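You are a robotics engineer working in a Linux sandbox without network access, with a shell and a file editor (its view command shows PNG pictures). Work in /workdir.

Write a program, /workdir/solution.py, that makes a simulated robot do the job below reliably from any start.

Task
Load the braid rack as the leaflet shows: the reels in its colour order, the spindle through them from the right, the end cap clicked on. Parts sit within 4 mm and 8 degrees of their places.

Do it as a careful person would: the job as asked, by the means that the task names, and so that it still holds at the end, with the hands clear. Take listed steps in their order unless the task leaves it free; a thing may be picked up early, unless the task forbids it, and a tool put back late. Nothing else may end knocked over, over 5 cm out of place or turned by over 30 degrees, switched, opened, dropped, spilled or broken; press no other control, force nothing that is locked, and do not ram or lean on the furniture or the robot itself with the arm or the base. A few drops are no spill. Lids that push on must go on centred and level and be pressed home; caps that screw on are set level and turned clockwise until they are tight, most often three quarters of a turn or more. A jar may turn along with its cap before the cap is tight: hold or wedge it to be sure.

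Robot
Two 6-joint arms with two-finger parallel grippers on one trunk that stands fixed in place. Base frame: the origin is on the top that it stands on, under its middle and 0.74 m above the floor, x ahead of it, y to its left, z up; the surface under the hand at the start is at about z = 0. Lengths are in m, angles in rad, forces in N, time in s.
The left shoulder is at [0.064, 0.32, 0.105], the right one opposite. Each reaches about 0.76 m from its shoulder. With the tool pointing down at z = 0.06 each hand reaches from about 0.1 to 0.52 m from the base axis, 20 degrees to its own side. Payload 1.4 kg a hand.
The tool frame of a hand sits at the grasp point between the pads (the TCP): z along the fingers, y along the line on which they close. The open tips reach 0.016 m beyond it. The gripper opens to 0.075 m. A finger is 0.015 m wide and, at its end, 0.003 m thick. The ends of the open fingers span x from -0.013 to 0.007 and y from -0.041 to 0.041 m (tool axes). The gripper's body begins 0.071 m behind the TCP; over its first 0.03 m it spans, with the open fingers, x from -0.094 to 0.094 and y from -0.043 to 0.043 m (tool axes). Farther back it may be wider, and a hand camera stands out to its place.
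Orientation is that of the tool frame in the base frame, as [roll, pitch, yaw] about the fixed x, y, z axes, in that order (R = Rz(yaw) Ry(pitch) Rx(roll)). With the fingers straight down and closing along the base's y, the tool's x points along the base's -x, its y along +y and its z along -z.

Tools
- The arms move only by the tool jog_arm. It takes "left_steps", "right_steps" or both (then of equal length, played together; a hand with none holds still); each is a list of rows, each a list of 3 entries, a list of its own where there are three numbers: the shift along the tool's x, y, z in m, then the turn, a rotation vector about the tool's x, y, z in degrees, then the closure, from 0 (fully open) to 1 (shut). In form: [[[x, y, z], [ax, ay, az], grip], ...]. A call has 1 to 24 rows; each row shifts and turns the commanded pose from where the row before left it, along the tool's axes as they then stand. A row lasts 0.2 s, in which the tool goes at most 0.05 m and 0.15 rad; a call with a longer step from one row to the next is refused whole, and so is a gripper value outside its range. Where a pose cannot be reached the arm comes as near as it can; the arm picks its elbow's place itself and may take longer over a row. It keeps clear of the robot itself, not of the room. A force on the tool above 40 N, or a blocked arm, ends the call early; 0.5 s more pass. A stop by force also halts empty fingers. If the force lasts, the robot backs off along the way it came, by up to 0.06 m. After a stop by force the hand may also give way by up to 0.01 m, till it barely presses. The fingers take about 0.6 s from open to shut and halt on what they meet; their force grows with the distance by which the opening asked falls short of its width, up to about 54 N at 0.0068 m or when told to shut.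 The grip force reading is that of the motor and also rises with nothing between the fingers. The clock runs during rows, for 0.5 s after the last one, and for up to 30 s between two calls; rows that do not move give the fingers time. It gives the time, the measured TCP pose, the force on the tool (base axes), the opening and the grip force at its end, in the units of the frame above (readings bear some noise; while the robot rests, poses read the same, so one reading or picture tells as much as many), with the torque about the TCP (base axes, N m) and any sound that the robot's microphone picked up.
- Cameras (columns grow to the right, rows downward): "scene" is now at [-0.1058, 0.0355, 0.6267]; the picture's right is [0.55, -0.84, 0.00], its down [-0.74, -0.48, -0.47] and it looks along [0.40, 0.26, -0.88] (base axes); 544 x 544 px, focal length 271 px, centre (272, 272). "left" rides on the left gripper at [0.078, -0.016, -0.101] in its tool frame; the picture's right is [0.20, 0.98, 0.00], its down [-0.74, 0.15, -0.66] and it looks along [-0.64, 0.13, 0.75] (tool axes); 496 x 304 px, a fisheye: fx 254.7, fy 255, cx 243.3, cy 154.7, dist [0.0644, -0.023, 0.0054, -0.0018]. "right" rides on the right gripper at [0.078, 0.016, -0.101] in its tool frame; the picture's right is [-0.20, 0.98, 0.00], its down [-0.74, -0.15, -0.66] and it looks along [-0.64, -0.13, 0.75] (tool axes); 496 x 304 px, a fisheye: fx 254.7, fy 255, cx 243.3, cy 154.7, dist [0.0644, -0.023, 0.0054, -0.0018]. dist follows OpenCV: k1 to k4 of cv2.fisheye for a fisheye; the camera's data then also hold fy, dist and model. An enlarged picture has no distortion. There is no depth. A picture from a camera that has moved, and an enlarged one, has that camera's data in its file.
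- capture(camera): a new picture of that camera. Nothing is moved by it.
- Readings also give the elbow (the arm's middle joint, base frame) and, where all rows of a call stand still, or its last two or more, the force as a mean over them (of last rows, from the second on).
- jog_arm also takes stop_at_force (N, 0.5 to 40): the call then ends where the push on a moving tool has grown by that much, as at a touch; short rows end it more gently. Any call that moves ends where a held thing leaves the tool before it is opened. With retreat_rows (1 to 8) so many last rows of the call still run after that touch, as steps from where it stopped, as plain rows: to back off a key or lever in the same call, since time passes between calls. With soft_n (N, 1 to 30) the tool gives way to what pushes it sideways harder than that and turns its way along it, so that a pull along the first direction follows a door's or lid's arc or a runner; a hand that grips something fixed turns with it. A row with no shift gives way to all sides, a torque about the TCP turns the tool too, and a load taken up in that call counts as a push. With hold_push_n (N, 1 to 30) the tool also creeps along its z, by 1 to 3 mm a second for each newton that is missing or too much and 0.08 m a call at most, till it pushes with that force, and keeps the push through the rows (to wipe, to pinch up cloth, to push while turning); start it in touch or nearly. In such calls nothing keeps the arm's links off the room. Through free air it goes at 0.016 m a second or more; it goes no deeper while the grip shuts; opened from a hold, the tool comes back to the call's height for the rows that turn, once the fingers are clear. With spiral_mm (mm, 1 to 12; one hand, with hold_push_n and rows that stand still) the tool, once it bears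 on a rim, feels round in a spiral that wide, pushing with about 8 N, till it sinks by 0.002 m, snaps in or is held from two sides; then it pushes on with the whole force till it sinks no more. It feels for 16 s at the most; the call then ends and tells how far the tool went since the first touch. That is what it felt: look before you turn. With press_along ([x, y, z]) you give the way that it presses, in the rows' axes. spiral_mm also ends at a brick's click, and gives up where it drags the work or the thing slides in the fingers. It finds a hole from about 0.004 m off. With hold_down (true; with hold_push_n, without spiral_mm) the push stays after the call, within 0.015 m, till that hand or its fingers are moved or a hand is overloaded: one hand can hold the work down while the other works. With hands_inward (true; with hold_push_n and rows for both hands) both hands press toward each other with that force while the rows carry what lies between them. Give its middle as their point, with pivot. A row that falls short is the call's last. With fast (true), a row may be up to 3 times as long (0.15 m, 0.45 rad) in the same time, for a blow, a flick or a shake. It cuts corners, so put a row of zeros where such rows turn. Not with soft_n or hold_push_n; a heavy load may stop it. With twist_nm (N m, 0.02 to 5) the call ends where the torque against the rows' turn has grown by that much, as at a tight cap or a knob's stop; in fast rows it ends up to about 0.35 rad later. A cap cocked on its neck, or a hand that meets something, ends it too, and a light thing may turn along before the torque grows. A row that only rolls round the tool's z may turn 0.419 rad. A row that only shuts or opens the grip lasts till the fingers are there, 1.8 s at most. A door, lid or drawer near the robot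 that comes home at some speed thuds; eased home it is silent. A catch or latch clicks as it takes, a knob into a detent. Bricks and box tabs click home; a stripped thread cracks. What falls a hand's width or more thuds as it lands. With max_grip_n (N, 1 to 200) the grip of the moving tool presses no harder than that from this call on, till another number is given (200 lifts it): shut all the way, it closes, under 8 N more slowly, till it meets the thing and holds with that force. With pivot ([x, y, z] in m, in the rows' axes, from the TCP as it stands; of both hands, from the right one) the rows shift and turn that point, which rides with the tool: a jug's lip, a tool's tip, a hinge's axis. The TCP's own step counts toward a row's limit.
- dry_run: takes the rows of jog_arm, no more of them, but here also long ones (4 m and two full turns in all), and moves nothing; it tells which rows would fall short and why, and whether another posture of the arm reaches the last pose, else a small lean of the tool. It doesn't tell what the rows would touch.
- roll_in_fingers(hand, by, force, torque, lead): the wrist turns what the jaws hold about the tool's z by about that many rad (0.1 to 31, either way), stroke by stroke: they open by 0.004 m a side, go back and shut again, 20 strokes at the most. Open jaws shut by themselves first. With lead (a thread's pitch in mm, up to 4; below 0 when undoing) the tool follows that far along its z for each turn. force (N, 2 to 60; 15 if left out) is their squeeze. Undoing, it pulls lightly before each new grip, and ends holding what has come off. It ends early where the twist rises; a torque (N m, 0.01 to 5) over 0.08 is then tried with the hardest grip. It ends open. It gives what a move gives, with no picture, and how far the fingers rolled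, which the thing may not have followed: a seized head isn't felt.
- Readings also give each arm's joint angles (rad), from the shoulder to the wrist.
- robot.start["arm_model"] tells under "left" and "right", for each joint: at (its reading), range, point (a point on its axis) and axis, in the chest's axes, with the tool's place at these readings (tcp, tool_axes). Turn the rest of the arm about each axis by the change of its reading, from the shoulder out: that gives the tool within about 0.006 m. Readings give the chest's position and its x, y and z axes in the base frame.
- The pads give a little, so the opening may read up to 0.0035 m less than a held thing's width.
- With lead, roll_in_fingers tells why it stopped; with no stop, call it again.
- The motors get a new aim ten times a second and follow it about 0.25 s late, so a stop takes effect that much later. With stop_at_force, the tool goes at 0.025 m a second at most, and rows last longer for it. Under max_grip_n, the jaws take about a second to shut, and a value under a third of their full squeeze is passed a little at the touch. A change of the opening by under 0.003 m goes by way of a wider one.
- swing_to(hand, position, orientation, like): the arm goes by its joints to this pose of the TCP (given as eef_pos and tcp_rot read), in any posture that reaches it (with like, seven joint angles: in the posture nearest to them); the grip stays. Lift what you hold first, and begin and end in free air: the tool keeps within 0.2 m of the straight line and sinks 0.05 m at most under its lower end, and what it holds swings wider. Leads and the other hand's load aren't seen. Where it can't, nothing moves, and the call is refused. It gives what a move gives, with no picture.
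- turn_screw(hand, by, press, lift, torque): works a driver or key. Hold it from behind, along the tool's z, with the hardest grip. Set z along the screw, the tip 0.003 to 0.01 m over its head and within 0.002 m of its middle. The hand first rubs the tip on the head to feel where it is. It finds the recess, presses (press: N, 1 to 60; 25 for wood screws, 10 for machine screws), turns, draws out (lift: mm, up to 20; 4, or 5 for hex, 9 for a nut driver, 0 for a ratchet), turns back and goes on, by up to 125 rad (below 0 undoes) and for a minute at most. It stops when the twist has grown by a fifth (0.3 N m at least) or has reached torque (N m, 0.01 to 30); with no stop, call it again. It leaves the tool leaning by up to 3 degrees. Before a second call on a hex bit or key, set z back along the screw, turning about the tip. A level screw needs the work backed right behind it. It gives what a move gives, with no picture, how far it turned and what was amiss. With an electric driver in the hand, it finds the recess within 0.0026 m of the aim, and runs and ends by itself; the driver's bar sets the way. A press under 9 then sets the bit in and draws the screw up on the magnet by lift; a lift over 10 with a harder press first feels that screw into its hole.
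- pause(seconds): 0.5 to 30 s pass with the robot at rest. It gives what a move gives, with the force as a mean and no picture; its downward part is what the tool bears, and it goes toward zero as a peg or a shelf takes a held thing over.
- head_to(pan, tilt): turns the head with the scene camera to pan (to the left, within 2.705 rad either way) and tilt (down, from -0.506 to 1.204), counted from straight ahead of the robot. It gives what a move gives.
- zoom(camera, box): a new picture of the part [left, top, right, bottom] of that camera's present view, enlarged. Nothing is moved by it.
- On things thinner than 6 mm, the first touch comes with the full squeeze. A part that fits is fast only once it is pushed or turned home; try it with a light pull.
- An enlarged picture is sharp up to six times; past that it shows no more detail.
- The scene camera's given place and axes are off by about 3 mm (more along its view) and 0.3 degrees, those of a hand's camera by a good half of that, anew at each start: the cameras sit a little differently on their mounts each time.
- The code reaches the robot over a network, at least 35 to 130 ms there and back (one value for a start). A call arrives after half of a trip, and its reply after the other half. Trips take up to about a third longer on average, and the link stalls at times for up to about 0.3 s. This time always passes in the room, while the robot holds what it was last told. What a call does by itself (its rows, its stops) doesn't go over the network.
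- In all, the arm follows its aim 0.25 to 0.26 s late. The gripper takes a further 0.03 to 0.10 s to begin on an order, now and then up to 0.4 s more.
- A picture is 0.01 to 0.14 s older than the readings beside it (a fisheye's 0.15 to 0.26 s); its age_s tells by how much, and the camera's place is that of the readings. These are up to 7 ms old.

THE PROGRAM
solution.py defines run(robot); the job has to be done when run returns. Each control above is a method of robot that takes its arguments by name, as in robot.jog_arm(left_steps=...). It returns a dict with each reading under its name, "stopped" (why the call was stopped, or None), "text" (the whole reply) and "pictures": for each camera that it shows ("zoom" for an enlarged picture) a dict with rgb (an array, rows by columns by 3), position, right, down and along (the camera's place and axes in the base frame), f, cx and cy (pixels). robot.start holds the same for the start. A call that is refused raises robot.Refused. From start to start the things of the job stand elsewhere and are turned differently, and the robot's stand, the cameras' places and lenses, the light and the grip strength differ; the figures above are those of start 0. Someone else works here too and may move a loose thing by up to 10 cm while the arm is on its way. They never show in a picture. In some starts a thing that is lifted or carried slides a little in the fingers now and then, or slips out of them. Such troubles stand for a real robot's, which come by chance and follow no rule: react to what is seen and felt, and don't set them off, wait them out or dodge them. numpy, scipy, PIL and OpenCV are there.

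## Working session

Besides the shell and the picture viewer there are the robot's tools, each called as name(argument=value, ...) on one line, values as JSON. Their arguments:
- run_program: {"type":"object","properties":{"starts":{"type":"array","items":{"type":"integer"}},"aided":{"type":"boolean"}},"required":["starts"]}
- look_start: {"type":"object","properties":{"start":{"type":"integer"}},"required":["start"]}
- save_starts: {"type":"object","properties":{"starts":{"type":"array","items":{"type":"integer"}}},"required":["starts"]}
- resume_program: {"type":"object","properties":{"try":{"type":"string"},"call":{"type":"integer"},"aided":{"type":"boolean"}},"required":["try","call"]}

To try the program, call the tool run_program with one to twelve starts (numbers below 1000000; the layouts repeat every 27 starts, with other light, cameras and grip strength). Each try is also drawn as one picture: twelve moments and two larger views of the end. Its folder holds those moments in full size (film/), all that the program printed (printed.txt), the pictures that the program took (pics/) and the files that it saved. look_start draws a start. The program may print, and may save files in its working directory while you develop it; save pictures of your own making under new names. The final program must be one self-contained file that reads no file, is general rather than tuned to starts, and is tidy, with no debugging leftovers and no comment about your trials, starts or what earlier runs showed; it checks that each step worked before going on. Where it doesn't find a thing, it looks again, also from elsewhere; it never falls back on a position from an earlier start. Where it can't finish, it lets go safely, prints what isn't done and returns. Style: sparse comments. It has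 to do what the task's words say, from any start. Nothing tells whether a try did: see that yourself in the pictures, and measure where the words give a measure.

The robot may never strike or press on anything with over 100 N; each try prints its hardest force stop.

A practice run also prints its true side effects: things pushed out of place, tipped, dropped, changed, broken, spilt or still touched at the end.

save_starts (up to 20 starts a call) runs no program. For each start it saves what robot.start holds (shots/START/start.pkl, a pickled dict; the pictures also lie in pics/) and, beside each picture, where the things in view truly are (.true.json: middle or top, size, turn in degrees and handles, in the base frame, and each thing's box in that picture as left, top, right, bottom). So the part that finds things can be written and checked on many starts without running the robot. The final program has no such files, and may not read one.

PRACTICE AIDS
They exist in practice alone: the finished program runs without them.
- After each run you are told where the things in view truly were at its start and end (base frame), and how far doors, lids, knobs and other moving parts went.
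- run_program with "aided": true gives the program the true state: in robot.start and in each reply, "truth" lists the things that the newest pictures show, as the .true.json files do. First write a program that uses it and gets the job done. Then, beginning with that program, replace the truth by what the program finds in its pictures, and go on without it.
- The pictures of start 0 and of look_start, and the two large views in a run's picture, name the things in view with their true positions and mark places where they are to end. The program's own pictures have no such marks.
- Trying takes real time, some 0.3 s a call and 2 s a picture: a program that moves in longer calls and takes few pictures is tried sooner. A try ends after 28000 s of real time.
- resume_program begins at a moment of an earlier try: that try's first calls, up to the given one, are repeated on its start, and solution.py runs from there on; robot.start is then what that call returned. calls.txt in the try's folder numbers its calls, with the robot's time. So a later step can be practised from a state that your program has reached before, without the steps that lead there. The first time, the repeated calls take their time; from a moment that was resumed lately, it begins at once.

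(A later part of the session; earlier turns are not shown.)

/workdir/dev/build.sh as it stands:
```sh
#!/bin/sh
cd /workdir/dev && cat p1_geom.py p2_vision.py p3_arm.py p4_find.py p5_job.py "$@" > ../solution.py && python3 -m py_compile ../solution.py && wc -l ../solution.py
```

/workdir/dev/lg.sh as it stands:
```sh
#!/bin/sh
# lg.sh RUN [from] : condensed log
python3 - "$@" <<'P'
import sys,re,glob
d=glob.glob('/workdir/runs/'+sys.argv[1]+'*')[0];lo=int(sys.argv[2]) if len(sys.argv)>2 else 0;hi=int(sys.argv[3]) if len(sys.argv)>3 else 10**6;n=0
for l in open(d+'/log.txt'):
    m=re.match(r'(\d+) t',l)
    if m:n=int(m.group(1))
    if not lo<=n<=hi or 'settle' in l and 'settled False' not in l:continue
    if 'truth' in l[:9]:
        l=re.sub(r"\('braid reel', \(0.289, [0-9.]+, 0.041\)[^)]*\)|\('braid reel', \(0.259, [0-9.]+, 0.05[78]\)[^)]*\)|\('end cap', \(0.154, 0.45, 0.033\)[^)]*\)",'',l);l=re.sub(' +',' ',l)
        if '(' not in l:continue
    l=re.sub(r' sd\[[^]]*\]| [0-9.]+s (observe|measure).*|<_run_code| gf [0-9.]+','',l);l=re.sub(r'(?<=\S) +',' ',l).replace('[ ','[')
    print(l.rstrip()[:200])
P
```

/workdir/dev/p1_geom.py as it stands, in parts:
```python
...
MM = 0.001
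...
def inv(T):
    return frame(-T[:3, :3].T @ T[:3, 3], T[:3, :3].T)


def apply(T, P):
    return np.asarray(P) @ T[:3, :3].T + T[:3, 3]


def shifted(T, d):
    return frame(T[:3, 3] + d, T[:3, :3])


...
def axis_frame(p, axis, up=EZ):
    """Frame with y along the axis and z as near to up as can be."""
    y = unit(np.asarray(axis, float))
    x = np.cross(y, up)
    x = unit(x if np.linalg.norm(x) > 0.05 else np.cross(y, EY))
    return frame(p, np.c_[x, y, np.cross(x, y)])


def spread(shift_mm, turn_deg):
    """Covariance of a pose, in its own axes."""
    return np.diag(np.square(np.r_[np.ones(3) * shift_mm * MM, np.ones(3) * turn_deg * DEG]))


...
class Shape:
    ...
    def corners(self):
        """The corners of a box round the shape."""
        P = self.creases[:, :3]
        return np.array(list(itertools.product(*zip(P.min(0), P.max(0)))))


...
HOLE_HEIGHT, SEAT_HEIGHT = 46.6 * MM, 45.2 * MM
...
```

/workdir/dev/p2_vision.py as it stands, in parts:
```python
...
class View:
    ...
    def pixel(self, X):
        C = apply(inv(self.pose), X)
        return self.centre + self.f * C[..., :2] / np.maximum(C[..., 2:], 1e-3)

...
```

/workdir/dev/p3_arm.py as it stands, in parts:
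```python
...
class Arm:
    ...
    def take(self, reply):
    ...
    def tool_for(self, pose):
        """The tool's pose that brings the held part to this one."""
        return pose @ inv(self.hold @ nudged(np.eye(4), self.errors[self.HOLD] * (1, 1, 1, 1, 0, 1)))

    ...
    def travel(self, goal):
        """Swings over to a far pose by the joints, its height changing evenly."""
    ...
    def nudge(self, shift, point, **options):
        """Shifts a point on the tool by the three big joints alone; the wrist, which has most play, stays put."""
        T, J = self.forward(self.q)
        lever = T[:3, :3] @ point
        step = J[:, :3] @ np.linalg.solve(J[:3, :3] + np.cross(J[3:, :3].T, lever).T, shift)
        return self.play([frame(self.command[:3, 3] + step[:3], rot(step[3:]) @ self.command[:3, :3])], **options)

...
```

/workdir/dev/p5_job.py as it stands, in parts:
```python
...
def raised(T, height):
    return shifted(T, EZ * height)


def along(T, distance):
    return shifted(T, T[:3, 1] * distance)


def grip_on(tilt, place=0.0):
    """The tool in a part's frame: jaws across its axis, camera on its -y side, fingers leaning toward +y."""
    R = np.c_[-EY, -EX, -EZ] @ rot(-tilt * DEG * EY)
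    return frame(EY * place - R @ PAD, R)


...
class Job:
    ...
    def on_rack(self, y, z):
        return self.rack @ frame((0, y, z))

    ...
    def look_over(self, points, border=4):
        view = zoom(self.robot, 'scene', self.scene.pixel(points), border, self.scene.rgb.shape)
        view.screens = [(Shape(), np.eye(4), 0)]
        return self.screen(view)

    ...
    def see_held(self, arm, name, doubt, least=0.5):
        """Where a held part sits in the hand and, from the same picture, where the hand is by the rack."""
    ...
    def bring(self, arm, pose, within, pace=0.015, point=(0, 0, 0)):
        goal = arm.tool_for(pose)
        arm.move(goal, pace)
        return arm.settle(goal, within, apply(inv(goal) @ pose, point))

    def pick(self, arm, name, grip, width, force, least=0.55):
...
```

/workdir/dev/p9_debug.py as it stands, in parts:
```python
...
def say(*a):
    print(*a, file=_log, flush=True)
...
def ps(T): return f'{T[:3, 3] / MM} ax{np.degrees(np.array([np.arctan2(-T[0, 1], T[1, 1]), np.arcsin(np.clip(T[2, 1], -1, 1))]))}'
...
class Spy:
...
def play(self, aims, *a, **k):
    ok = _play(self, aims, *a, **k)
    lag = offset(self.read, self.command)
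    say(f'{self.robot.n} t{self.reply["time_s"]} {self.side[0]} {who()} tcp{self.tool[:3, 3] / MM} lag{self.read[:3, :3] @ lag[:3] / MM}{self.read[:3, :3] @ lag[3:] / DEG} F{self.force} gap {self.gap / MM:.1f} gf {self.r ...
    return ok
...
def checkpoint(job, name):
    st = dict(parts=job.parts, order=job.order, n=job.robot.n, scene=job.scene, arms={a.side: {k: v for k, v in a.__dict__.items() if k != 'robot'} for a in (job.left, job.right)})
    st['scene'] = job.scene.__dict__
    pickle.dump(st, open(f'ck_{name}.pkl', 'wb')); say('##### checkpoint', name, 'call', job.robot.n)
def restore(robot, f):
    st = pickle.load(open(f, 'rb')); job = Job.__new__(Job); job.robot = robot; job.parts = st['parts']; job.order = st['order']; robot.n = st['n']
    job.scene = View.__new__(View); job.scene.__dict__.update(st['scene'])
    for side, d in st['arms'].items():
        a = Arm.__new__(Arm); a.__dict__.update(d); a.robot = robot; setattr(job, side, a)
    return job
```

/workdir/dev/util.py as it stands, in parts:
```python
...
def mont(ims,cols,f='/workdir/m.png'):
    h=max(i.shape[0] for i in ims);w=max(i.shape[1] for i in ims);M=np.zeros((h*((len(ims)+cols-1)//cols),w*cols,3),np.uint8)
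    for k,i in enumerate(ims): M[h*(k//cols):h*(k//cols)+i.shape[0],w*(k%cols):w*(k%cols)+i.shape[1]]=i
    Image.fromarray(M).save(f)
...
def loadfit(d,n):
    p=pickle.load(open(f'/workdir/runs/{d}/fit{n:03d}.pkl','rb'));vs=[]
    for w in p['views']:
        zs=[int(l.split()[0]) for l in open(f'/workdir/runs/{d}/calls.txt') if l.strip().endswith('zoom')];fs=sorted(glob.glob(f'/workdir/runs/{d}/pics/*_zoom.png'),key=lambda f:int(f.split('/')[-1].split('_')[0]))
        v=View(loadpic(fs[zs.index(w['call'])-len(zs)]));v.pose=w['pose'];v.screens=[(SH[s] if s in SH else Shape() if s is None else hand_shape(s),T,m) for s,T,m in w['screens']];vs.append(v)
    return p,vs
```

```bash
cd /workdir; cat dev/p5_job.py; cat dev/p9_debug.py; for i in 1 2 3 4; do echo "#### x$i"; cat dev/x$i.py; done
```

```text
# ---------------------------------------------------------------- the job

PAD = np.array([-2.5, 0, 9]) * MM


def levelled(T):
    return axis_frame(T[:3, 3], T[:3, 1] * (1, 1, 0))


def raised(T, height):
    return shifted(T, EZ * height)


def along(T, distance):
    return shifted(T, T[:3, 1] * distance)


def grip_on(tilt, place=0.0):
    """The tool in a part's frame: jaws across its axis, camera on its -y side, fingers leaning toward +y."""
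    R = np.c_[-EY, -EX, -EZ] @ rot(-tilt * DEG * EY)
    return frame(EY * place - R @ PAD, R)


def hand_points(arm, gap):
    """Points on the fingers' edges and the camera's case, in the tool frame."""
    edge = np.array([(7, 2, -64), (6.7, 0, 16), (-5.9, 0, 16), (-42.5, 1.3, -28), (-94, 2, -62)]) * MM
    edge = np.vstack([np.linspace(a, b, 16) for a, b in zip(edge, edge[1:])]) + EY * gap / 2
    case = np.array(list(itertools.product((-21, 0, 21), (-21, 0, 21), (2, -23)))) * MM
    return np.vstack([edge, edge * (1, -1, 1), apply(arm.mount, case)])


class Job:
    def __init__(self, robot):
        self.robot = robot
        self.left, self.right = Arm(robot, 'left'), Arm(robot, 'right')
        self.scene = View(robot.start['pictures']['scene'])
        self.parts = {}
        self.order = []

    @property
    def rack(self):
        return self.parts['rack']

    def shape(self, name):
        return {'rack': RACK, 'spindle': SPINDLE, 'cap': CAP}.get(name, REEL)

    def on_rack(self, y, z):
        return self.rack @ frame((0, y, z))

    def seat(self, colour):
        return self.on_rack((2 - self.order.index(colour)) * POCKET_PITCH, SEAT_HEIGHT)

    def room(self, arm, tool, gap, but):
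        """How near the hand would come to the other parts."""
        P = apply(tool, hand_points(arm, gap))
        return min(self.shape(n).distance(apply(inv(T), P)) for n, T in self.parts.items() if n != but)

    def corners(self, *names):
        return np.vstack([apply(self.parts[n], self.shape(n).corners()) for n in names])

    def screen(self, view):
        view.screens[1:] = [(self.shape(n), T, 0.5 * MM) for n, T in self.parts.items()]
        if view.source == 'scene':
            view.screens += [(hand_shape(arm.gap), arm.tool, 3 * MM) for arm in (self.left, self.right)]
        return view

    def look(self, arm, *names, border=8):
        return self.screen(arm.look(self.corners(*names), border))

    def look_over(self, points, border=4):
        view = zoom(self.robot, 'scene', self.scene.pixel(points), border, self.scene.rgb.shape)
        view.screens = [(Shape(), np.eye(4), 0)]
        return self.screen(view)

    def see_rack(self, arm, view=None):
        return arm.observe(self.screen(view or self.look(arm, 'rack')), RACK, lambda _: self.rack)

    def see_mount(self, arm):
        hand = hand_shape(arm.gap)
        view = arm.look(apply(arm.tool, hand.creases[:, :3]))
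        view.screens = [(Shape(), arm.tool, 0)]
        arm.observe(view, hand, arm.tool_by)

    def measure(self, name, views, doubt, least=0.55):
        fit = search(self.shape(name), views, [self.parts[name]], doubt)
        if fit.share < least or fit.support < 20:
            return False
        self.parts[name] = fit.pose
        return True

    def see_held(self, arm, name, doubt, least=0.5):
        """Where a held part sits in the hand and, from the same picture, where the hand is by the rack."""
        arm.carry(arm.part, doubt)
        self.parts[name] = arm.part
        view = self.look(arm, name, 'rack')
        if not arm.observe(view, self.shape(name), arm.part_by, least):
            raise Trouble('the %s is not in the hand' % name)
        self.parts[name] = arm.part
        self.see_rack(arm, view)
        self.parts[name] = arm.part

    def bring(self, arm, pose, within, pace=0.015, point=(0, 0, 0)):
        goal = arm.tool_for(pose)
        arm.move(goal, pace)
        return arm.settle(goal, within, apply(inv(goal) @ pose, point))

    def pick(self, arm, name, grip, width, force, least=0.55):
        arm.travel(raised(levelled(self.parts[name]) @ grip, 0.07))
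        for height, doubt in ((0.025, spread((8, 8, 3), (1.5, 0.1, 5))), (0, spread(2, (1, 0.1, 1.5)))):
            if not self.measure(name, [self.look(arm, name, border=25)], doubt, least):
                raise Trouble('the %s is not where it was' % name)
            goal = raised(levelled(self.parts[name]) @ grip, height)
            arm.move(goal, 0.02)
            arm.settle(goal, 1.5 * MM, PAD)
        arm.set_grip(0, max_grip_n=force)
        arm.carry(self.parts[name], spread(2, 2))
        if abs(arm.gap - width) > 4 * MM:
            raise Trouble('the %s was missed' % name)
        arm.move(raised(goal, 0.075), 0.02)

    def reel_grip(self, colour):
        """The grip that leaves the hand most room, and the wrist some, where the reel lies and in its pocket."""
        arm, seat = self.left, self.seat(colour)

        def merit(choice):
            grip = grip_on(*choice)
            room = min(self.room(arm, T @ grip, 2 * REEL_RADIUS - 2 * MM, colour)
                       for T in (levelled(self.parts[colour]), seat))
            margin = min(arm.solve(raised(seat, h) @ grip)[1] for h in (0, 0.055))
            return min(room / MM, 4) - 0.3 * abs(choice[1]) / MM - 0.03 * abs(choice[0] - 10) + 50 * min(margin - 0.1, 0)
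        return grip_on(*max(itertools.product(range(-3, 28, 3), np.arange(-4, 3) * MM), key=merit))

    def load_reel(self, colour):
        arm, seat = self.left, self.seat(colour)
        self.pick(arm, colour, self.reel_grip(colour), 2 * REEL_RADIUS, 30)
        aside = along(seat, {0: -4, 4: 2}.get(self.order.index(colour), -2) * MM)
        arm.travel(arm.tool_for(raised(aside, 0.06)))
        self.see_held(arm, colour, spread(3, (5, 0.1, 3)))
        for pose, within in ((raised(aside, 0.055), 1.5), (raised(aside, 0.021), 1.5), (raised(seat, 0.02), 0.8),
                             (raised(seat, 0.002), 1.5)):
            self.bring(arm, pose, within * MM)
            self.see_held(arm, colour, spread(1, (2, 0.1, 1)))
        arm.set_grip(0.068)
        arm.move(raised(arm.tool, 0.065), 0.02)
        self.parts[colour] = seat
        view = self.look(arm, colour, 'rack')
        self.see_rack(arm, view)
        if not self.measure(colour, [view], spread(2, (3, 0.1, 3))):
            raise Trouble('the %s reel is not in its pocket' % colour)
        arm.grip = 0.0


# ---------------------------------------------------------------- DEBUG (development only)
import pickle, time, traceback, inspect
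from PIL import Image
np.set_printoptions(precision=1, suppress=True, linewidth=200)
_log = open('log.txt', 'w')
JOB = None
def say(*a):
    print(*a, file=_log, flush=True)
def sx(x): return np.r_[x[:3] / MM, x[3:] / DEG]
def ps(T): return f'{T[:3, 3] / MM} ax{np.degrees(np.array([np.arctan2(-T[0, 1], T[1, 1]), np.arcsin(np.clip(T[2, 1], -1, 1))]))}'
def who():
    return '<'.join(f.function for f in inspect.stack(0)[2:6] if f.function not in ('<module>', 'run', 'wrapped', '<genexpr>'))
def draw(view, items, scale=1.5, gamma=0.8):
    im = cv2.resize((255 * (view.rgb / 255.) ** gamma).astype(np.uint8), None, fx=scale, fy=scale, interpolation=cv2.INTER_CUBIC)
    for shape, T in items:
        P, uv, n, _ = view.outline(shape, T)
        if not len(P): continue
        gap, st = view.nearest_edges(uv, n, 2.5)
        for u, m, g, s in zip(uv, n, gap, st):
            t = np.array([-m[1], m[0]]) * 1.5; a = ((u - t + .5) * scale - .5) * 16; b = ((u + t + .5) * scale - .5) * 16
            cv2.line(im, tuple(a.astype(int).tolist()), tuple(b.astype(int).tolist()), (0, 255, 255) if abs(g) < 1 and s > .3 else (255, 0, 255), 1, cv2.LINE_AA, 4)
    return im
_search = search; _n = [0]
NAMES = {id(RACK): 'rack', id(REEL): 'reel', id(CAP): 'cap', id(SPINDLE): 'spindle'}
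def search(shape, views, guesses, doubt, *a, **k):
    t = time.process_time(); fit = _search(shape, views, guesses, doubt, *a, **k); _n[0] += 1
    nm = NAMES.get(id(shape), 'other')
    sd = sx(np.sqrt(np.diag(np.linalg.inv(fit.info + np.linalg.inv(doubt)))))
    say(f'  fit{_n[0]:03d} {nm} call{getattr(views[0], "call", 0)} share {fit.share:.2f} sup {fit.support:.0f} chi {fit.surprise:.0f} d{sx(offset(guesses[0], fit.pose))} sd{sd} at {ps(fit.pose)} {time.process_time() - t:.1f}s {who()}')
    Image.fromarray(np.hstack([cv2.resize(draw(v, [(shape, fit.pose)]), (744, 744)) for v in views])).save(f'fit{_n[0]:03d}_{nm}.jpg', quality=85)
    pickle.dump(dict(views=[dict(call=getattr(v, 'call', 0), pose=v.pose, screens=[(NAMES.get(id(s), getattr(s, 'gap', None)), T, m) for s, T, m in v.screens]) for v in views], guesses=guesses, doubt=doubt, shape=nm, pose=fit.pose, a=a, k=k), open(f'fit{_n[0]:03d}.pkl', 'wb'))
    return fit
_hand_shape = hand_shape
def hand_shape(gap):
    s = _hand_shape(gap); s.gap = gap; return s
_zoom = zoom
def zoom(robot, *a, **k):
    v = _zoom(robot, *a, **k); v.call = robot.n; return v
class Spy:
    def __init__(s, robot): s.robot = robot; s.start = robot.start; s.n = 0; s.Refused = robot.Refused
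    def __getattr__(s, name):
        def wrapped(**k):
            s.n += 1
            r = getattr(s.robot, name)(**k)
            if name not in ('zoom', 'capture'):
                ex = [x for x in r['text'].split('\n') if not x.startswith(('left_', 'right_', 'chest', 'head', 'time_s', 'left joints', 'right joints'))]
                if ex or r.get('stopped'): say('  !!', s.n, r.get('stopped'), ex)
            if 'truth' in r and name == 'zoom':
                now = {(t['name'], tuple(t['centre']), t.get('yaw'), t.get('tilt')) for t in r['truth'] if t['name'] in ('braid reel', 'steel spindle', 'end cap', 'braid rack')}
                new = now - s.__dict__.setdefault('seen', set()); s.seen |= now
                if new: say('  truth', s.n, *sorted(new))
            return r
        return wrapped
_play = Arm.play
def play(self, aims, *a, **k):
    ok = _play(self, aims, *a, **k)
    lag = offset(self.read, self.command)
    say(f'{self.robot.n} t{self.reply["time_s"]} {self.side[0]} {who()} tcp{self.tool[:3, 3] / MM} lag{self.read[:3, :3] @ lag[:3] / MM}{self.read[:3, :3] @ lag[3:] / DEG} F{self.force} gap {self.gap / MM:.1f} gf {self.reply[self.side + "_gripper_force"]} {k or ""} {"" if ok else "STOPPED"}')
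    return ok
Arm.play = play
_settle = Arm.settle
def settle(self, goal, within=1 * MM, point=(0, 0, 0), *a, **k):
    say('   before settle', self.miss(goal, point) / MM)
    ok = _settle(self, goal, within, point, *a, **k)
    say('   settled', ok, self.miss(goal, point) / MM, offset(self.tool, goal)[3:] / DEG); return ok
Arm.settle = settle
def checkpoint(job, name):
    st = dict(parts=job.parts, order=job.order, n=job.robot.n, scene=job.scene, arms={a.side: {k: v for k, v in a.__dict__.items() if k != 'robot'} for a in (job.left, job.right)})
    st['scene'] = job.scene.__dict__
    pickle.dump(st, open(f'ck_{name}.pkl', 'wb')); say('##### checkpoint', name, 'call', job.robot.n)
def restore(robot, f):
    st = pickle.load(open(f, 'rb')); job = Job.__new__(Job); job.robot = robot; job.parts = st['parts']; job.order = st['order']; robot.n = st['n']
    job.scene = View.__new__(View); job.scene.__dict__.update(st['scene'])
    for side, d in st['arms'].items():
        a = Arm.__new__(Arm); a.__dict__.update(d); a.robot = robot; setattr(job, side, a)
    return job
#### x1
def run(robot):
    robot = Spy(robot); job = Job(robot)
    job.order = ['red', 'yellow', 'green', 'blue', 'pink']
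    job.parts = dict(rack=frame((.259, .25, .012)), spindle=frame((.154, .025, .037)), cap=frame((.154, .45, .033)))
    for c, y in zip(('green', 'red', 'pink', 'blue', 'yellow'), (.42, .475, .53, .585, .64)): job.parts[c] = frame((.289, y, .041))
    try:
        arm = job.left
        for y, z, tilt in ((-0.03, 0.115, 0), (0.03, 0.115, 20)):
            arm.travel(job.on_rack(y, z) @ grip_on(tilt))
            job.see_rack(arm)
            if tilt == 0: job.see_mount(arm)
        for c in job.order:
            say('=====', c, sx(offset(np.eye(4), job.reel_grip(c))))
            job.load_reel(c)
            say('===== seated', c, sx(offset(job.seat(c), job.parts[c])))
    except Exception:
        say(traceback.format_exc()); print(traceback.format_exc()[-600:])
#### x2
def run(robot):
    robot = Spy(robot); now = robot.start; robot.n = 158
    say(now.keys())
    robot.start = pickle.load(open('/workdir/shots/2/start.pkl', 'rb')); job = Job(robot)
    for a in (job.left, job.right): a.take(now); a.command = a.read
    job.order = ['red', 'yellow', 'green', 'blue', 'pink']
    job.parts = dict(rack=frame((.259, .25, .012)), spindle=frame((.154, .025, .037)), cap=frame((.154, .45, .033)))
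    for c in job.order: job.parts[c] = job.seat(c)
    try:
        arm = job.left
        job.see_rack(arm); job.see_mount(arm)
        arm.travel(job.on_rack(0.05, 0.115) @ grip_on(0)); job.see_rack(arm)
        arm.travel(job.on_rack(0.25, 0.115) @ grip_on(0))
        v = job.look_over(job.corners('rack'), 10)
        f = search(RACK, [v], [job.rack], spread((5, 5, 2), 0.5))
        job.scene.pose = job.rack @ inv(f.pose) @ job.scene.pose; job.fix = job.rack @ inv(f.pose)
        arm = job.right
        for y, z, tilt in ((-0.10, 0.1, 25), (-0.2, 0.09, 25)):
            arm.travel(job.on_rack(y, z) @ grip_on(tilt))
            job.see_rack(arm)
        job.see_mount(arm)
        job.pick(arm, 'spindle', grip_on(28, -0.099), 0.024, 200, 0.3)
        checkpoint(job, 'lifted')
        home = job.on_rack(-0.005, HOLE_HEIGHT)
        arm.travel(arm.tool_for(raised(along(home, -0.215), 0.04)))
        job.see_held(arm, 'spindle', spread(2, (3, .1, 2)), 0.3)
        for d in (0.215, 0.205, 0.2, 0.2):
            job.bring(arm, along(home, -d), 0.7 * MM, point=(0, 0.109, 0))
            job.see_held(arm, 'spindle', spread(1, (1, .1, 1)), 0.3)
            tip = lambda: say('TIP', apply(inv(job.rack) @ arm.part, (0, .109, 0)) / MM - (0, -90, 46.6), ps(arm.part))
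            tip()
            v = job.screen(arm.look(apply(job.rack, [(x, y, z) for x in (-.03, .03) for y in (-.1, -.09) for z in (0, .07)]), 2))
            arm.observe(v, SPINDLE, arm.part_by, 0.3); job.see_rack(arm, v); tip()
            v = job.look_over(job.corners('spindle', 'rack')); v.pose = job.fix @ v.pose
            arm.observe(v, SPINDLE, arm.part_by, 0.3); tip()
        checkpoint(job, 'before')
    except Exception:
        say(traceback.format_exc()); print(traceback.format_exc()[-600:])
#### x3
def run(robot):
    robot = Spy(robot); job = restore(robot, '/workdir/runs/010_start2/ck_before.pkl')
    try:
        arm = job.right; home = job.on_rack(-0.005, HOLE_HEIGHT); TIP = np.array([0, .109, 0])
        tip = lambda: say('TIP', apply(inv(job.rack) @ arm.part, TIP) / MM - (0, -90, 46.6), ps(arm.part))
        L = job.left
        L.travel(job.on_rack(-0.075, 0.115) @ frame(R=rot(EZ * -75 * DEG)) @ grip_on(0) @ frame((0.03, 0, 0)))
        job.see_rack(L)
        def side():
            v = job.screen(L.look(apply(job.rack, [(x, y, z) for x in (-.03, .03) for y in (-.14, -.06) for z in (0, .07)]), 2)); job.see_rack(L, v)
            f = search(SPINDLE, [v], [arm.part], spread(2, (0.5, .1, .5))); say('SIDE', apply(inv(job.rack) @ f.pose, TIP) / MM - (0, -90, 46.6))
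        job.see_held(arm, 'spindle', spread(2, (2, .1, 1)), 0.3); tip(); side()
        for k in range(5):
            e = apply(along(home, -0.199), TIP) - apply(arm.part, TIP)
            arm.nudge(e, apply(inv(arm.tool) @ arm.part, TIP)); tip()
            job.see_held(arm, 'spindle', spread(.3, (.3, .1, .3)), 0.3); tip()
        side()
        L.travel(job.on_rack(0.25, 0.115) @ grip_on(0))
        checkpoint(job, 'aimed')
        for k in range(4):
            arm.nudge(home[:3, 1] * 0.005, apply(inv(arm.tool) @ arm.part, TIP), pace=0.003); tip()
            v = job.look_over(job.corners('spindle', 'rack'))
        checkpoint(job, 'in')
    except Exception:
        say(traceback.format_exc()); print(traceback.format_exc()[-600:])
#### x4
def run(robot):
    robot = Spy(robot); job = restore(robot, '/workdir/runs/011_start2/ck_in.pkl')
    try:
        arm = job.right; home = job.on_rack(-0.005, HOLE_HEIGHT); TIP = np.array([0, .109, 0])
        tip = lambda: say('TIP', apply(inv(job.rack) @ arm.part, TIP) / MM - (0, -90, 46.6), 'KNOB', apply(inv(home) @ arm.part, -TIP * .9) / MM + TIP * .9 / MM, ps(arm.part))
        for d in (175, 150, 120, 90, 60, 36, 20, 6, 0, -4):
            goal = arm.tool_for(along(home, -d * MM))
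            arm.move(goal, 0.008); tip()
            if d > 0: arm.settle(goal, 1 * MM, PAD, 1); tip()
            job.see_held(arm, 'spindle', spread(.5, (.5, .1, .5)), 0.3); tip()
            if d in (36, 6): checkpoint(job, f'd{d}')
        v = job.look_over(job.corners('spindle', 'rack'))
        f = search(SPINDLE, [v], [arm.part], spread(2, (0.5, .1, .5)))
        checkpoint(job, 'home')
    except Exception:
        say(traceback.format_exc()); print(traceback.format_exc()[-600:])
```

```bash
cd /workdir; dev/lg.sh 012 | tail -40; ls runs/012_start2 | head -50; cat dev/util.py; ls shots/2 shots/2/pics
```

```text
TIP [-0.5 133.5 -1.6] KNOB [-0.1 -60.5 -0.8] [258.7 184.5 57.4] ax[0.1 -0.2]
249 t358.5 r move tcp[258.8 103. 66.3] lag[0.1 -0.3 -0.4][-0.1 0.1 -0.2] F[-0.7 -2.4 -1.3] gap 23.0
TIP [-0.8 158.5 1.5] KNOB [0. -35.5 1. ] [258.6 209.5 59.8] ax[0.2 0.2]
TIP [-0.6 158.2 1.1] KNOB [0. -35.8 1. ] [258.7 209.2 59.6] ax[0.2 0. ]
 truth 251 ('steel spindle', (0.259, 0.209, 0.058), 165.0, 90)
  fit011 spindle call251 share 0.60 sup 31 chi 0 d[-0. -0. -0. -0. -0. 0.] at [258.7 209.2 59.6] ax[0.2 0. ]
  fit012 rack call251 share 0.76 sup 93 chi 0 d[0.2 -0.1 1.1 0.1 -0.1 0.1] at [259.2 249.9 13.1] ax[0.1 0.1]
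TIP [-0.6 158.3 -0.1] KNOB [-0.2 -35.7 0.1] [258.6 209.3 58.6] ax[0.1 -0.1]
##### checkpoint d36 call 251
252 t362.2 r move tcp[259.1 116.3 66.2] lag[-0.2 2.3 -0.5][0.2 -0.1 -0.1] F[-1.8 -3.5 -2.2] gap 23.0
TIP [-0.2 171.7 0.2] KNOB [0.3 -22.3 0.9] [259.1 222.7 59.2] ax[0.1 -0.2]
TIP [-0.2 173.7 -0.4] KNOB [-0.4 -20.3 0.5] [258.7 224.7 58.7] ax[-0.1 -0.3]
 truth 254 ('steel spindle', (0.259, 0.224, 0.058), 147.0, 90)
  fit013 spindle call254 share 0.69 sup 34 chi 0 d[-0. -0.1 0. -0. -0. -0. ] at [258.7 224.6 58.7] ax[-0.1 -0.3]
  fit014 rack call254 share 0.81 sup 120 chi 0 d[-0.4 -0.1 0.9 0.1 0.1 0. ] at [258.6 249.9 12.9] ax[0. 0.1]
TIP [0.1 173.7 -1.4] KNOB [-0.1 -20.3 -0.2] [259. 224.7 57.8] ax[-0.1 -0.3]
255 t365.9 r move tcp[259.9 131.6 65.6] lag[-1. 0.9 0.1][0.1 0.3 -0.2] F[-1.6 -3.2 -1.6] gap 23.0
TIP [0.4 187. -0. ] KNOB [1.1 -7. 0.3] [259.7 238. 58.7] ax[0.2 -0.1]
   settled False [-1. 1. -0.3] [-0.2 -0.1 0.3]
TIP [0.4 187. -0. ] KNOB [1. -7. 0.3] [259.7 238. 58.7] ax[0.2 -0.1]
 truth 257 ('steel spindle', (0.259, 0.237, 0.058), 161.0, 90)
  fit015 spindle call257 share 0.70 sup 34 chi 0 d[0. -0. 0. -0. -0. 0.] at [259.7 238. 58.8] ax[0.2 -0.1]
  fit016 rack call257 share 0.75 sup 117 chi 0 d[0.4 -0.1 0.7 0.1 0. -0. ] at [259.4 249.9 12.7] ax[-0. 0.1]
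TIP [-0.1 187.2 -0.9] KNOB [0.6 -6.8 -0.3] [259.3 238.2 58. ] ax[0.2 -0.2]
##### checkpoint d6 call 257
258 t369.5 r move tcp[259.1 137. 65.5] lag[-0.3 1.6 -0.1][0.3 -0.1 -0.2] F[-0.7 -2.7 -1.9] gap 23.0
TIP [-0.4 192.4 -0.7] KNOB [0.3 -1.6 0.2] [259. 243.4 58.4] ax[0.2 -0.2]
 truth 259 ('steel spindle', (0.259, 0.243, 0.058), 151.0, 90)
  fit017 spindle call259 share 0.68 sup 33 chi 0 d[-0. -0. -0. -0. 0. -0.] at [259. 243.4 58.4] ax[0.2 -0.3]
  fit018 rack call259 share 0.76 sup 122 chi 0 d[-0.1 -0.1 0.5 0. -0. -0. ] at [258.9 249.9 12.5] ax[-0. 0.]
TIP [-0.3 192.5 -1.3] KNOB [0.4 -1.5 -0.2] [259. 243.5 57.9] ax[0.2 -0.3]
260 t372.1 r move tcp[259.1 139.4 65.2] lag[-0.3 3.1 0.1][0.5 -0.1 -0.3] F[-1.6 -3.6 -2.5] gap 23.0
TIP [-0.9 194.7 -1.9] KNOB [0.2 0.8 -0.1] [258.7 245.8 57.6] ax[0.3 -0.5]
 truth 261 ('steel spindle', (0.259, 0.245, 0.058), 141.0, 90)
  fit019 spindle call261 share 0.63 sup 30 chi 0 d[-0. 0. -0. 0. 0. 0.] at [258.7 245.8 57.6] ax[0.3 -0.5]
  fit020 rack call261 share 0.76 sup 122 chi 0 d[-0.6 0.1 0.2 0. 0. 0.1] at [258.4 250.1 12.2] ax[0.1 0. ]
TIP [-0.2 194.7 -2.2] KNOB [0.6 0.7 -0.3] [259.2 245.7 57.4] ax[0.2 -0.5]
 truth 262 ('steel spindle', (0.259, 0.245, 0.058), 142.0, 90)
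  fit021 spindle call262 share 0.44 sup 6 chi 0 d[-0.1 -0.5 -0.5 -0.1 -0. 0. ] at [259.1 245.2 56.9] ax[0.3 -0.6] 0.9s _run_code<_run_module_as_main
##### checkpoint home call 262
calls.txt
ck_d36.pkl
ck_d6.pkl
ck_home.pkl
film
film.png
fit001.pkl
fit001_spindle.jpg
fit002.pkl
fit002_rack.jpg
fit003.pkl
fit003_spindle.jpg
fit004.pkl
fit004_rack.jpg
fit005.pkl
fit005_spindle.jpg
fit006.pkl
fit006_rack.jpg
fit007.pkl
fit007_spindle.jpg
fit008.pkl
fit008_rack.jpg
fit009.pkl
fit009_spindle.jpg
fit010.pkl
fit010_rack.jpg
fit011.pkl
fit011_spindle.jpg
fit012.pkl
fit012_rack.jpg
fit013.pkl
fit013_spindle.jpg
fit014.pkl
fit014_rack.jpg
fit015.pkl
fit015_spindle.jpg
fit016.pkl
fit016_rack.jpg
fit017.pkl
fit017_spindle.jpg
fit018.pkl
fit018_rack.jpg
fit019.pkl
fit019_spindle.jpg
fit020.pkl
fit020_rack.jpg
fit021.pkl
fit021_spindle.jpg
log.txt
pics
import json,pickle,glob,sys,os
from PIL import Image
for _f in ('p1_geom','p2_vision','p3_arm'): exec(open(f'/workdir/dev/{_f}.py').read())
np.set_printoptions(precision=2,suppress=True,linewidth=180)
def loadpic(f):
    f=f.replace('.png','');c=json.load(open(f+'.json'));c={k:np.array(v) if isinstance(v,list) else v for k,v in c.items()}
    c['rgb']=np.array(Image.open(f+'.png').convert('RGB'));return c
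def draw(view,items,scale=2,gamma=0.8):
    im=cv2.resize((255*(view.rgb/255.)**gamma).astype(np.uint8),None,fx=scale,fy=scale,interpolation=cv2.INTER_CUBIC)
    for shape,T in items:
        P,uv,n,_=view.outline(shape,T)
        if not len(P): continue
        gap,st=view.nearest_edges(uv,n,2.5)
        for u,m,g,s in zip(uv,n,gap,st):
            t=np.array([-m[1],m[0]])*1.5;a=((u-t+.5)*scale-.5)*16;b=((u+t+.5)*scale-.5)*16
            cv2.line(im,tuple(a.astype(int).tolist()),tuple(b.astype(int).tolist()),(0,255,255) if abs(g)<1 and s>.3 else (255,0,255),1,cv2.LINE_AA,4)
    return im
def mont(ims,cols,f='/workdir/m.png'):
    h=max(i.shape[0] for i in ims);w=max(i.shape[1] for i in ims);M=np.zeros((h*((len(ims)+cols-1)//cols),w*cols,3),np.uint8)
    for k,i in enumerate(ims): M[h*(k//cols):h*(k//cols)+i.shape[0],w*(k%cols):w*(k%cols)+i.shape[1]]=i
    Image.fromarray(M).save(f)
def sx(x): return np.r_[x[:3]/MM,x[3:]/DEG]
def bundle(build,D,free,views,Ts,reaches,prior=None,sig=3.0,pose_info=None):
    D=dict(D);D0=dict(D);Ts=list(Ts);n=len(free);m=len(views)
    for reach in reaches:
        S=build(D);Sd=[build({**D,k:D[k]+0.01}) for k in free]
        rows=[];gaps=[];sts=[]
        for j,(v,T) in enumerate(zip(views,Ts)):
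            J,gap,st=edge_equations(v,S,T,reach);P,uv,nm,k=v.outline(S,T);eye=apply(inv(T),v.pose[:3,3])
            A=np.zeros((len(P),n+6*m));A[:,n+6*j:n+6*j+6]=J
            for a,s in enumerate(Sd):
                Q=s.edges(eye)[0]
                if len(Q)==len(S.edges(eye)[0]): A[:,a]=((Q[k]-P)*J[:,:3]).sum(1)/0.01
            rows.append(A);gaps.append(gap);sts.append(st)
        A=np.vstack(rows);gap=np.hstack(gaps);st=np.hstack(sts);x=np.zeros(n+6*m);sp=max(.3*reach,.7)
        H0=np.diag(np.r_[[1/sig**2]*n,np.tile([1e4]*3+[200]*3 if pose_info is None else pose_info,m)])
        for _ in range(5):
            w=st/(1+((gap-A@x)/sp)**2)**2/sp**2;H=A.T@(A*w[:,None])+H0;x=np.linalg.solve(H,A.T@(w*gap))
        for a,k in enumerate(free):D[k]+=x[a]
        Ts=[nudged(T,x[n+6*j:n+6*j+6]) for j,T in enumerate(Ts)]
    sd=np.sqrt(np.diag(np.linalg.inv(H)))
    print(' '.join(f'{k}={D[k]:.2f}({sd[a]:.2f})' for a,k in enumerate(free)))
    return D,Ts
SH=dict(rack=RACK,reel=REEL,cap=CAP,spindle=SPINDLE)
def loadfit(d,n):
    p=pickle.load(open(f'/workdir/runs/{d}/fit{n:03d}.pkl','rb'));vs=[]
    for w in p['views']:
        zs=[int(l.split()[0]) for l in open(f'/workdir/runs/{d}/calls.txt') if l.strip().endswith('zoom')];fs=sorted(glob.glob(f'/workdir/runs/{d}/pics/*_zoom.png'),key=lambda f:int(f.split('/')[-1].split('_')[0]))
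        v=View(loadpic(fs[zs.index(w['call'])-len(zs)]));v.pose=w['pose'];v.screens=[(SH[s] if s in SH else Shape() if s is None else hand_shape(s),T,m) for s,T,m in w['screens']];vs.append(v)
    return p,vs
shots/2:
pics
start.pkl

shots/2/pics:
000_left.json
000_left.png
000_left.true.json
000_right.json
000_right.png
000_right.true.json
000_scene.json
000_scene.png
000_scene.true.json
```

View /workdir/start0/pics/000_scene.png

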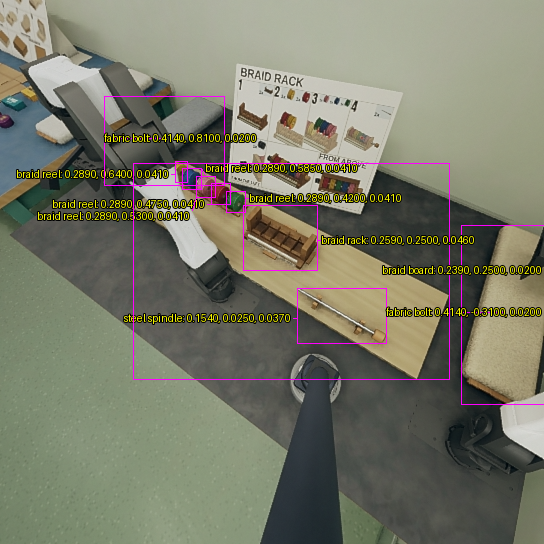

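```bash
cd /workdir; cat > dev/x5.py <<'E'
def run(robot):
    robot = Spy(robot); job = restore(robot, '/workdir/runs/012_start2/ck_home.pkl')
    try:
        arm = job.left; R = job.right
        job.parts['spindle'] = job.on_rack(-0.005, HOLE_HEIGHT)
        job.pick(arm, 'cap', grip_on(-10, 0.002), 0.024, 200, 0.4)
        checkpoint(job, 'cap')
        home = job.on_rack(0.102, 0.0462); MOUTH = np.array([0, -.012, 0])
        tip = lambda: say('MOUTH', apply(inv(job.rack) @ arm.part, MOUTH) / MM - (0, 104, 46.2), ps(arm.part))
        arm.travel(arm.tool_for(raised(along(home, 0.025), 0.04)))
        job.see_held(arm, 'cap', spread(2, (3, .1, 3)), 0.3); tip()
        job.bring(arm, along(home, 0.02), 1 * MM, point=MOUTH); tip()
        job.see_held(arm, 'cap', spread(1, (1, .1, 1)), 0.3); tip()
        for k in range(4):
            e = apply(along(home, 0.018), MOUTH) - apply(arm.part, MOUTH)
            arm.nudge(e, apply(inv(arm.tool) @ arm.part, MOUTH)); tip()
            job.see_held(arm, 'cap', spread(.3, (.3, .1, .3)), 0.3); tip()
        v = job.look_over(job.corners('cap', 'rack'))
        checkpoint(job, 'capaim')
        for k in range(6):
            arm.play([shifted(arm.command, -0.004 * home[:3, 1])], 0.003, rest=2); tip()
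            R.take(arm.reply); say('   right', R.read[:3, 3] / MM, R.force)
            job.see_held(arm, 'cap', spread(.3, (.3, .1, .3)), 0.3); tip()
            v = job.look_over(job.corners('cap', 'spindle'))
            checkpoint(job, f'push{k}')
    except Exception:
        say(traceback.format_exc()); print(traceback.format_exc()[-600:])
E
dev/build.sh p9_debug.py x5.py
```

```text
873 ../solution.py
```

resume_program(try="012_start2", call=262, aided=true)

```text
start 2: the program ran to its end; ended at 385 s after 10 calls; force stops 0; side effects: rk board is still touched; rk spindle is still touched; picture: runs/013_start2/film.png
truly, at the start (base frame, m): braid reel middle [0.289, 0.475, 0.041], turned 145.0 degrees; braid reel middle [0.289, 0.64, 0.041], turned 145.0 degrees; braid reel middle [0.289, 0.42, 0.041], turned 145.0 degrees; braid reel middle [0.289, 0.585, 0.041], turned 145.0 degrees; braid reel middle [0.289, 0.53, 0.041], turned 145.0 degrees; steel spindle middle [0.154, 0.025, 0.037], turned -83.0 degrees; end cap middle [0.154, 0.45, 0.033], turned 90.0 degrees; fabric bolt middle [0.414, -0.31, 0.02], turned -89.0 degrees; fabric bolt middle [0.414, 0.81, 0.02], turned -91.0 degrees; braid board middle [0.239, 0.25, 0.02], turned -90.0 degrees; braid rack middle [0.259, 0.25, 0.046], turned -90.0 degrees
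truly, at the end (base frame, m): braid reel middle [0.259, 0.313, 0.057], turned 180.0 degrees; braid reel middle [0.259, 0.281, 0.057], turned 0.0 degrees; braid reel middle [0.259, 0.251, 0.057], turned 0.0 degrees; braid reel middle [0.259, 0.22, 0.057], turned 0.0 degrees; braid reel middle [0.259, 0.189, 0.057], turned 0.0 degrees; steel spindle middle [0.259, 0.245, 0.058], turned 145.0 degrees; end cap middle [0.154, 0.45, 0.033], turned 102.0 degrees; braid rack middle [0.259, 0.25, 0.046], turned -90.0 degrees; braid board middle [0.239, 0.25, 0.02], turned -90.0 degrees; braid leaflet middle [0.535, 0.301, 0.133], turned -92.0 degrees; fabric bolt middle [0.414, 0.81, 0.02], turned -91.0 degrees
Traceback (most recent call last):
  File "solution.py", line 852, in run
    job.pick(arm, 'cap', grip_on(-10, 0.002), 0.024, 200, 0.4)
    ~~~~~~~~^^^^^^^^^^^^^^^^^^^^^^^^^^^^^^^^^^^^^^^^^^^^^^^^^^
  File "solution.py", line 736, in pick
    raise Trouble('the %s was missed' % name)
<run_path>.Trouble: the cap was missed
```

```bash
cd /workdir; dev/lg.sh 013; python3 mont.py 2>/dev/null; cat mont.py; ls runs/013_start2
```

```text
263 t375.2 l travel<pick tcp[148.2 454.2 115.4] lag[5.1 -2. -3.6][-0.6 -1. -0.6] F[0.4 1.2 0.5] gap 74.6
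 truth 264 ('braid rack', (0.259, 0.25, 0.046), -90.0, 0) ('steel spindle', (0.259, 0.245, 0.058), 143.0, 90)
  fit001 cap call264 share 0.66 sup 73 chi 1 d[-6.6 0.5 1.2 1.1 -0. 0.2] at [147.4 450.5 34.2] ax[0.2 1.1]
265 t377.7 l move<pick tcp[141.7 450.3 74.5] lag[5.6 0.5 -5.7][-0.4 -1.1 -0.4] F[0.9 -0.6 0.6] gap 74.6
 truth 268 ('steel spindle', (0.259, 0.245, 0.058), 144.0, 90)
  fit002 cap call268 share 0.70 sup 76 chi 0 d[0.2 -1.1 0.3 -0. 0. -0.1] at [147.6 449.4 34.5] ax[0.1 1.1]
269 t381.8 l move<pick tcp[145.5 449.3 48.6] lag[3.1 0.8 -4.8][0. 0. -0.5] F[-0.1 -0.5 0.8] gap 74.6
272 t385.2 l set_grip<pick tcp[147.8 450. 43.6] lag[2.8 1. -4.3][0.1 -0.1 -0. ] F[-0.9 -0.5 0.6] gap 31.8 {'max_grip_n': 200}
Traceback (most recent call last):
  File "solution.py", line 852, in run
    job.pick(arm, 'cap', grip_on(-10, 0.002), 0.024, 200, 0.4)
    ~~~~~~~~^^^^^^^^^^^^^^^^^^^^^^^^^^^^^^^^^^^^^^^^^^^^^^^^^^
  File "solution.py", line 736, in pick
    raise Trouble('the %s was missed' % name)
<run_path>.Trouble: the cap was missed

import sys,numpy as np
from PIL import Image
cols=int(sys.argv[1]); fs=sys.argv[2:]
ims=[Image.open(f).convert('RGB') for f in fs]
w=max(i.width for i in ims); h=max(i.height for i in ims)
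M=Image.new('RGB',(w*cols,h*((len(ims)+cols-1)//cols)))
for k,i in enumerate(ims): M.paste(i,(w*(k%cols),h*(k//cols)))
M.save('/workdir/m.png')
calls.txt
film
film.png
fit001.pkl
fit001_cap.jpg
fit002.pkl
fit002_cap.jpg
log.txt
pics
printed.txt
solution.py
```

```bash
cd /workdir; python3 mont.py 2 runs/013_start2/fit001_cap.jpg runs/013_start2/fit002_cap.jpg; ls runs/013_start2/film
```

```text
00_338s.png
01_338s.png
02_356s.png
03_356s.png
04_356s.png
05_356s.png
06_375s.png
07_375s.png
08_375s.png
09_375s.png
10_385s.png
11_385s.png
```

View /workdir/m.png

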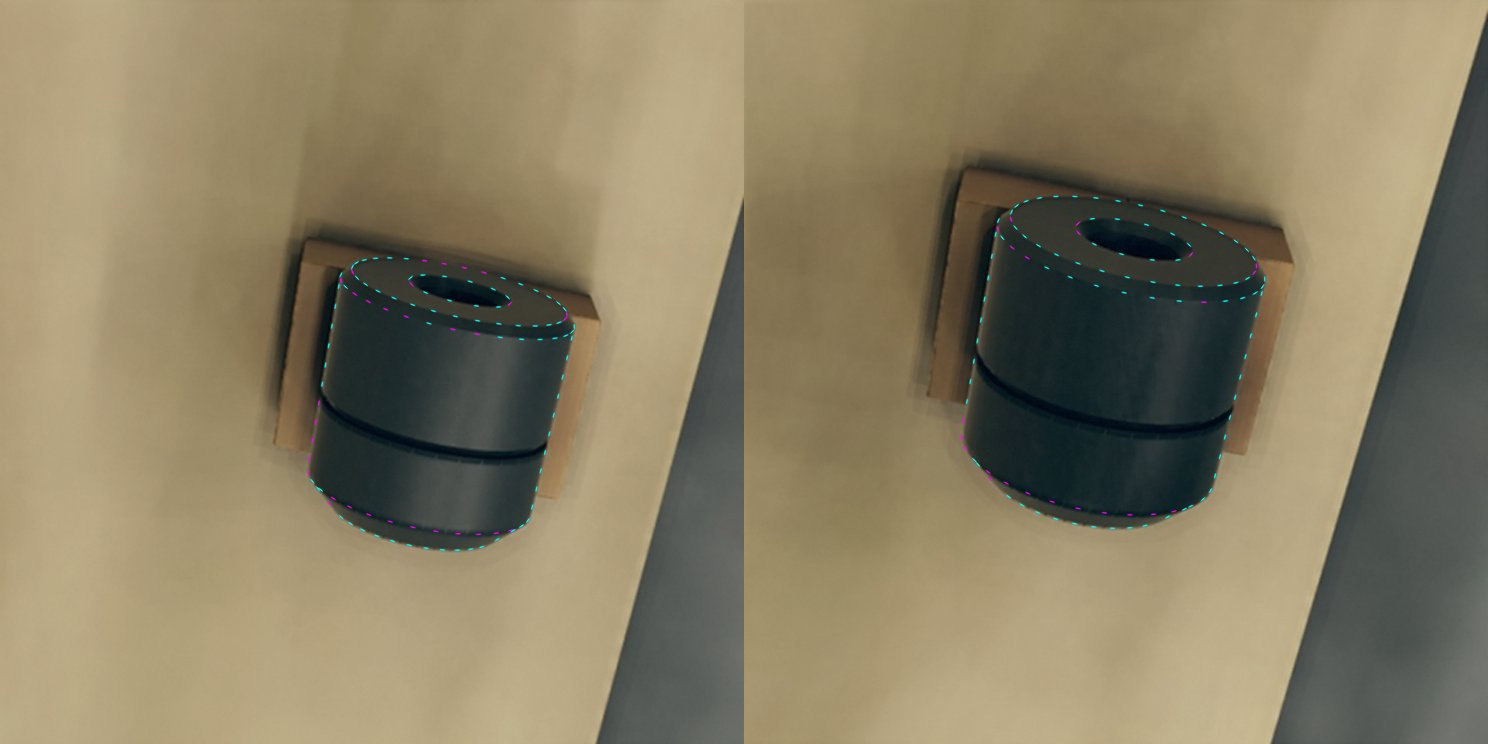

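```bash
cd /workdir; cat > dev/geo_cb.py <<'E'
exec(open('/workdir/dev/util.py').read())
ims=[]
for n in (1,2):
    p,vs=loadfit('013_start2',n);v=vs[0];T=p['pose'];T=axis_frame(T[:3,3],T[:3,1]*(1,1,0))
    im=cv2.resize((255*(v.rgb/255.)**0.6).astype(np.uint8),None,fx=3,fy=3,interpolation=cv2.INTER_CUBIC)
    for z,c in ((-2,(255,0,0)),(-5,(0,255,0)),(-8,(0,0,255)),(-21,(255,255,0))):
        for x in (-16,16):
            for y in range(-12,13,4):
                u=(v.pixel(apply(T,np.array([x,y,z])*MM))+.5)*3-.5
                cv2.circle(im,tuple(u.round().astype(int).tolist()),2,c,-1)
    c=((v.pixel(T[:3,3])+.5)*3).astype(int);ims.append(im[c[1]-420:c[1]+420,c[0]-400:c[0]+400])
mont(ims,2)
E
python3 dev/geo_cb.py
```

```text
(no output)
```

View /workdir/m.png

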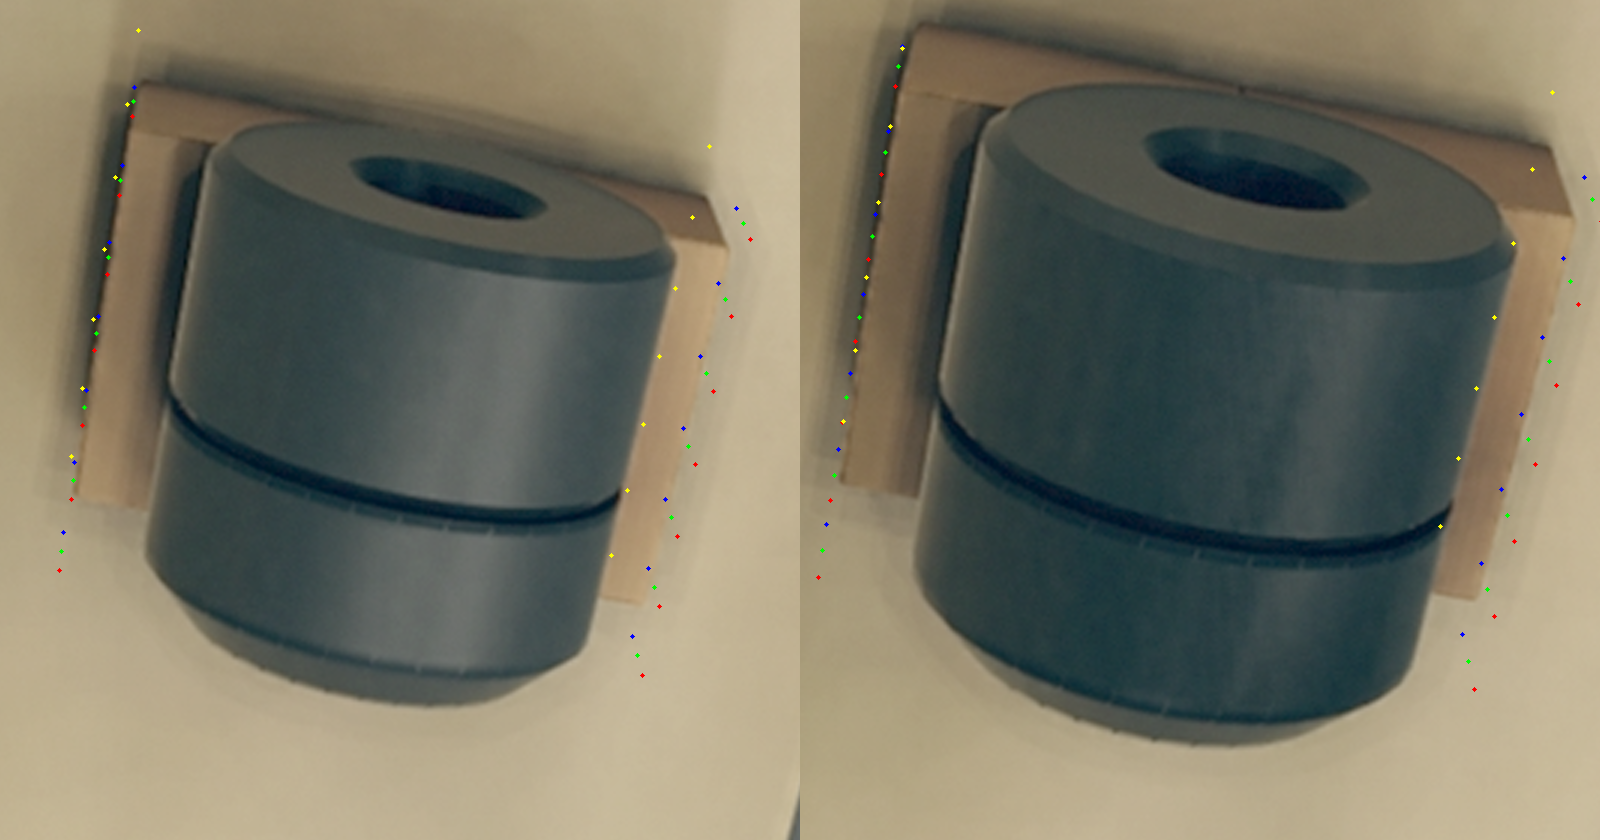

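```bash
cd /workdir; sed -i "s/job.pick(arm, 'cap', grip_on(-10, 0.002), 0.024/job.pick(arm, 'cap', raised(grip_on(-10, 0.002), 0.0035), 0.024/" dev/x5.py; dev/build.sh p9_debug.py x5.py
```

```text
873 ../solution.py
```

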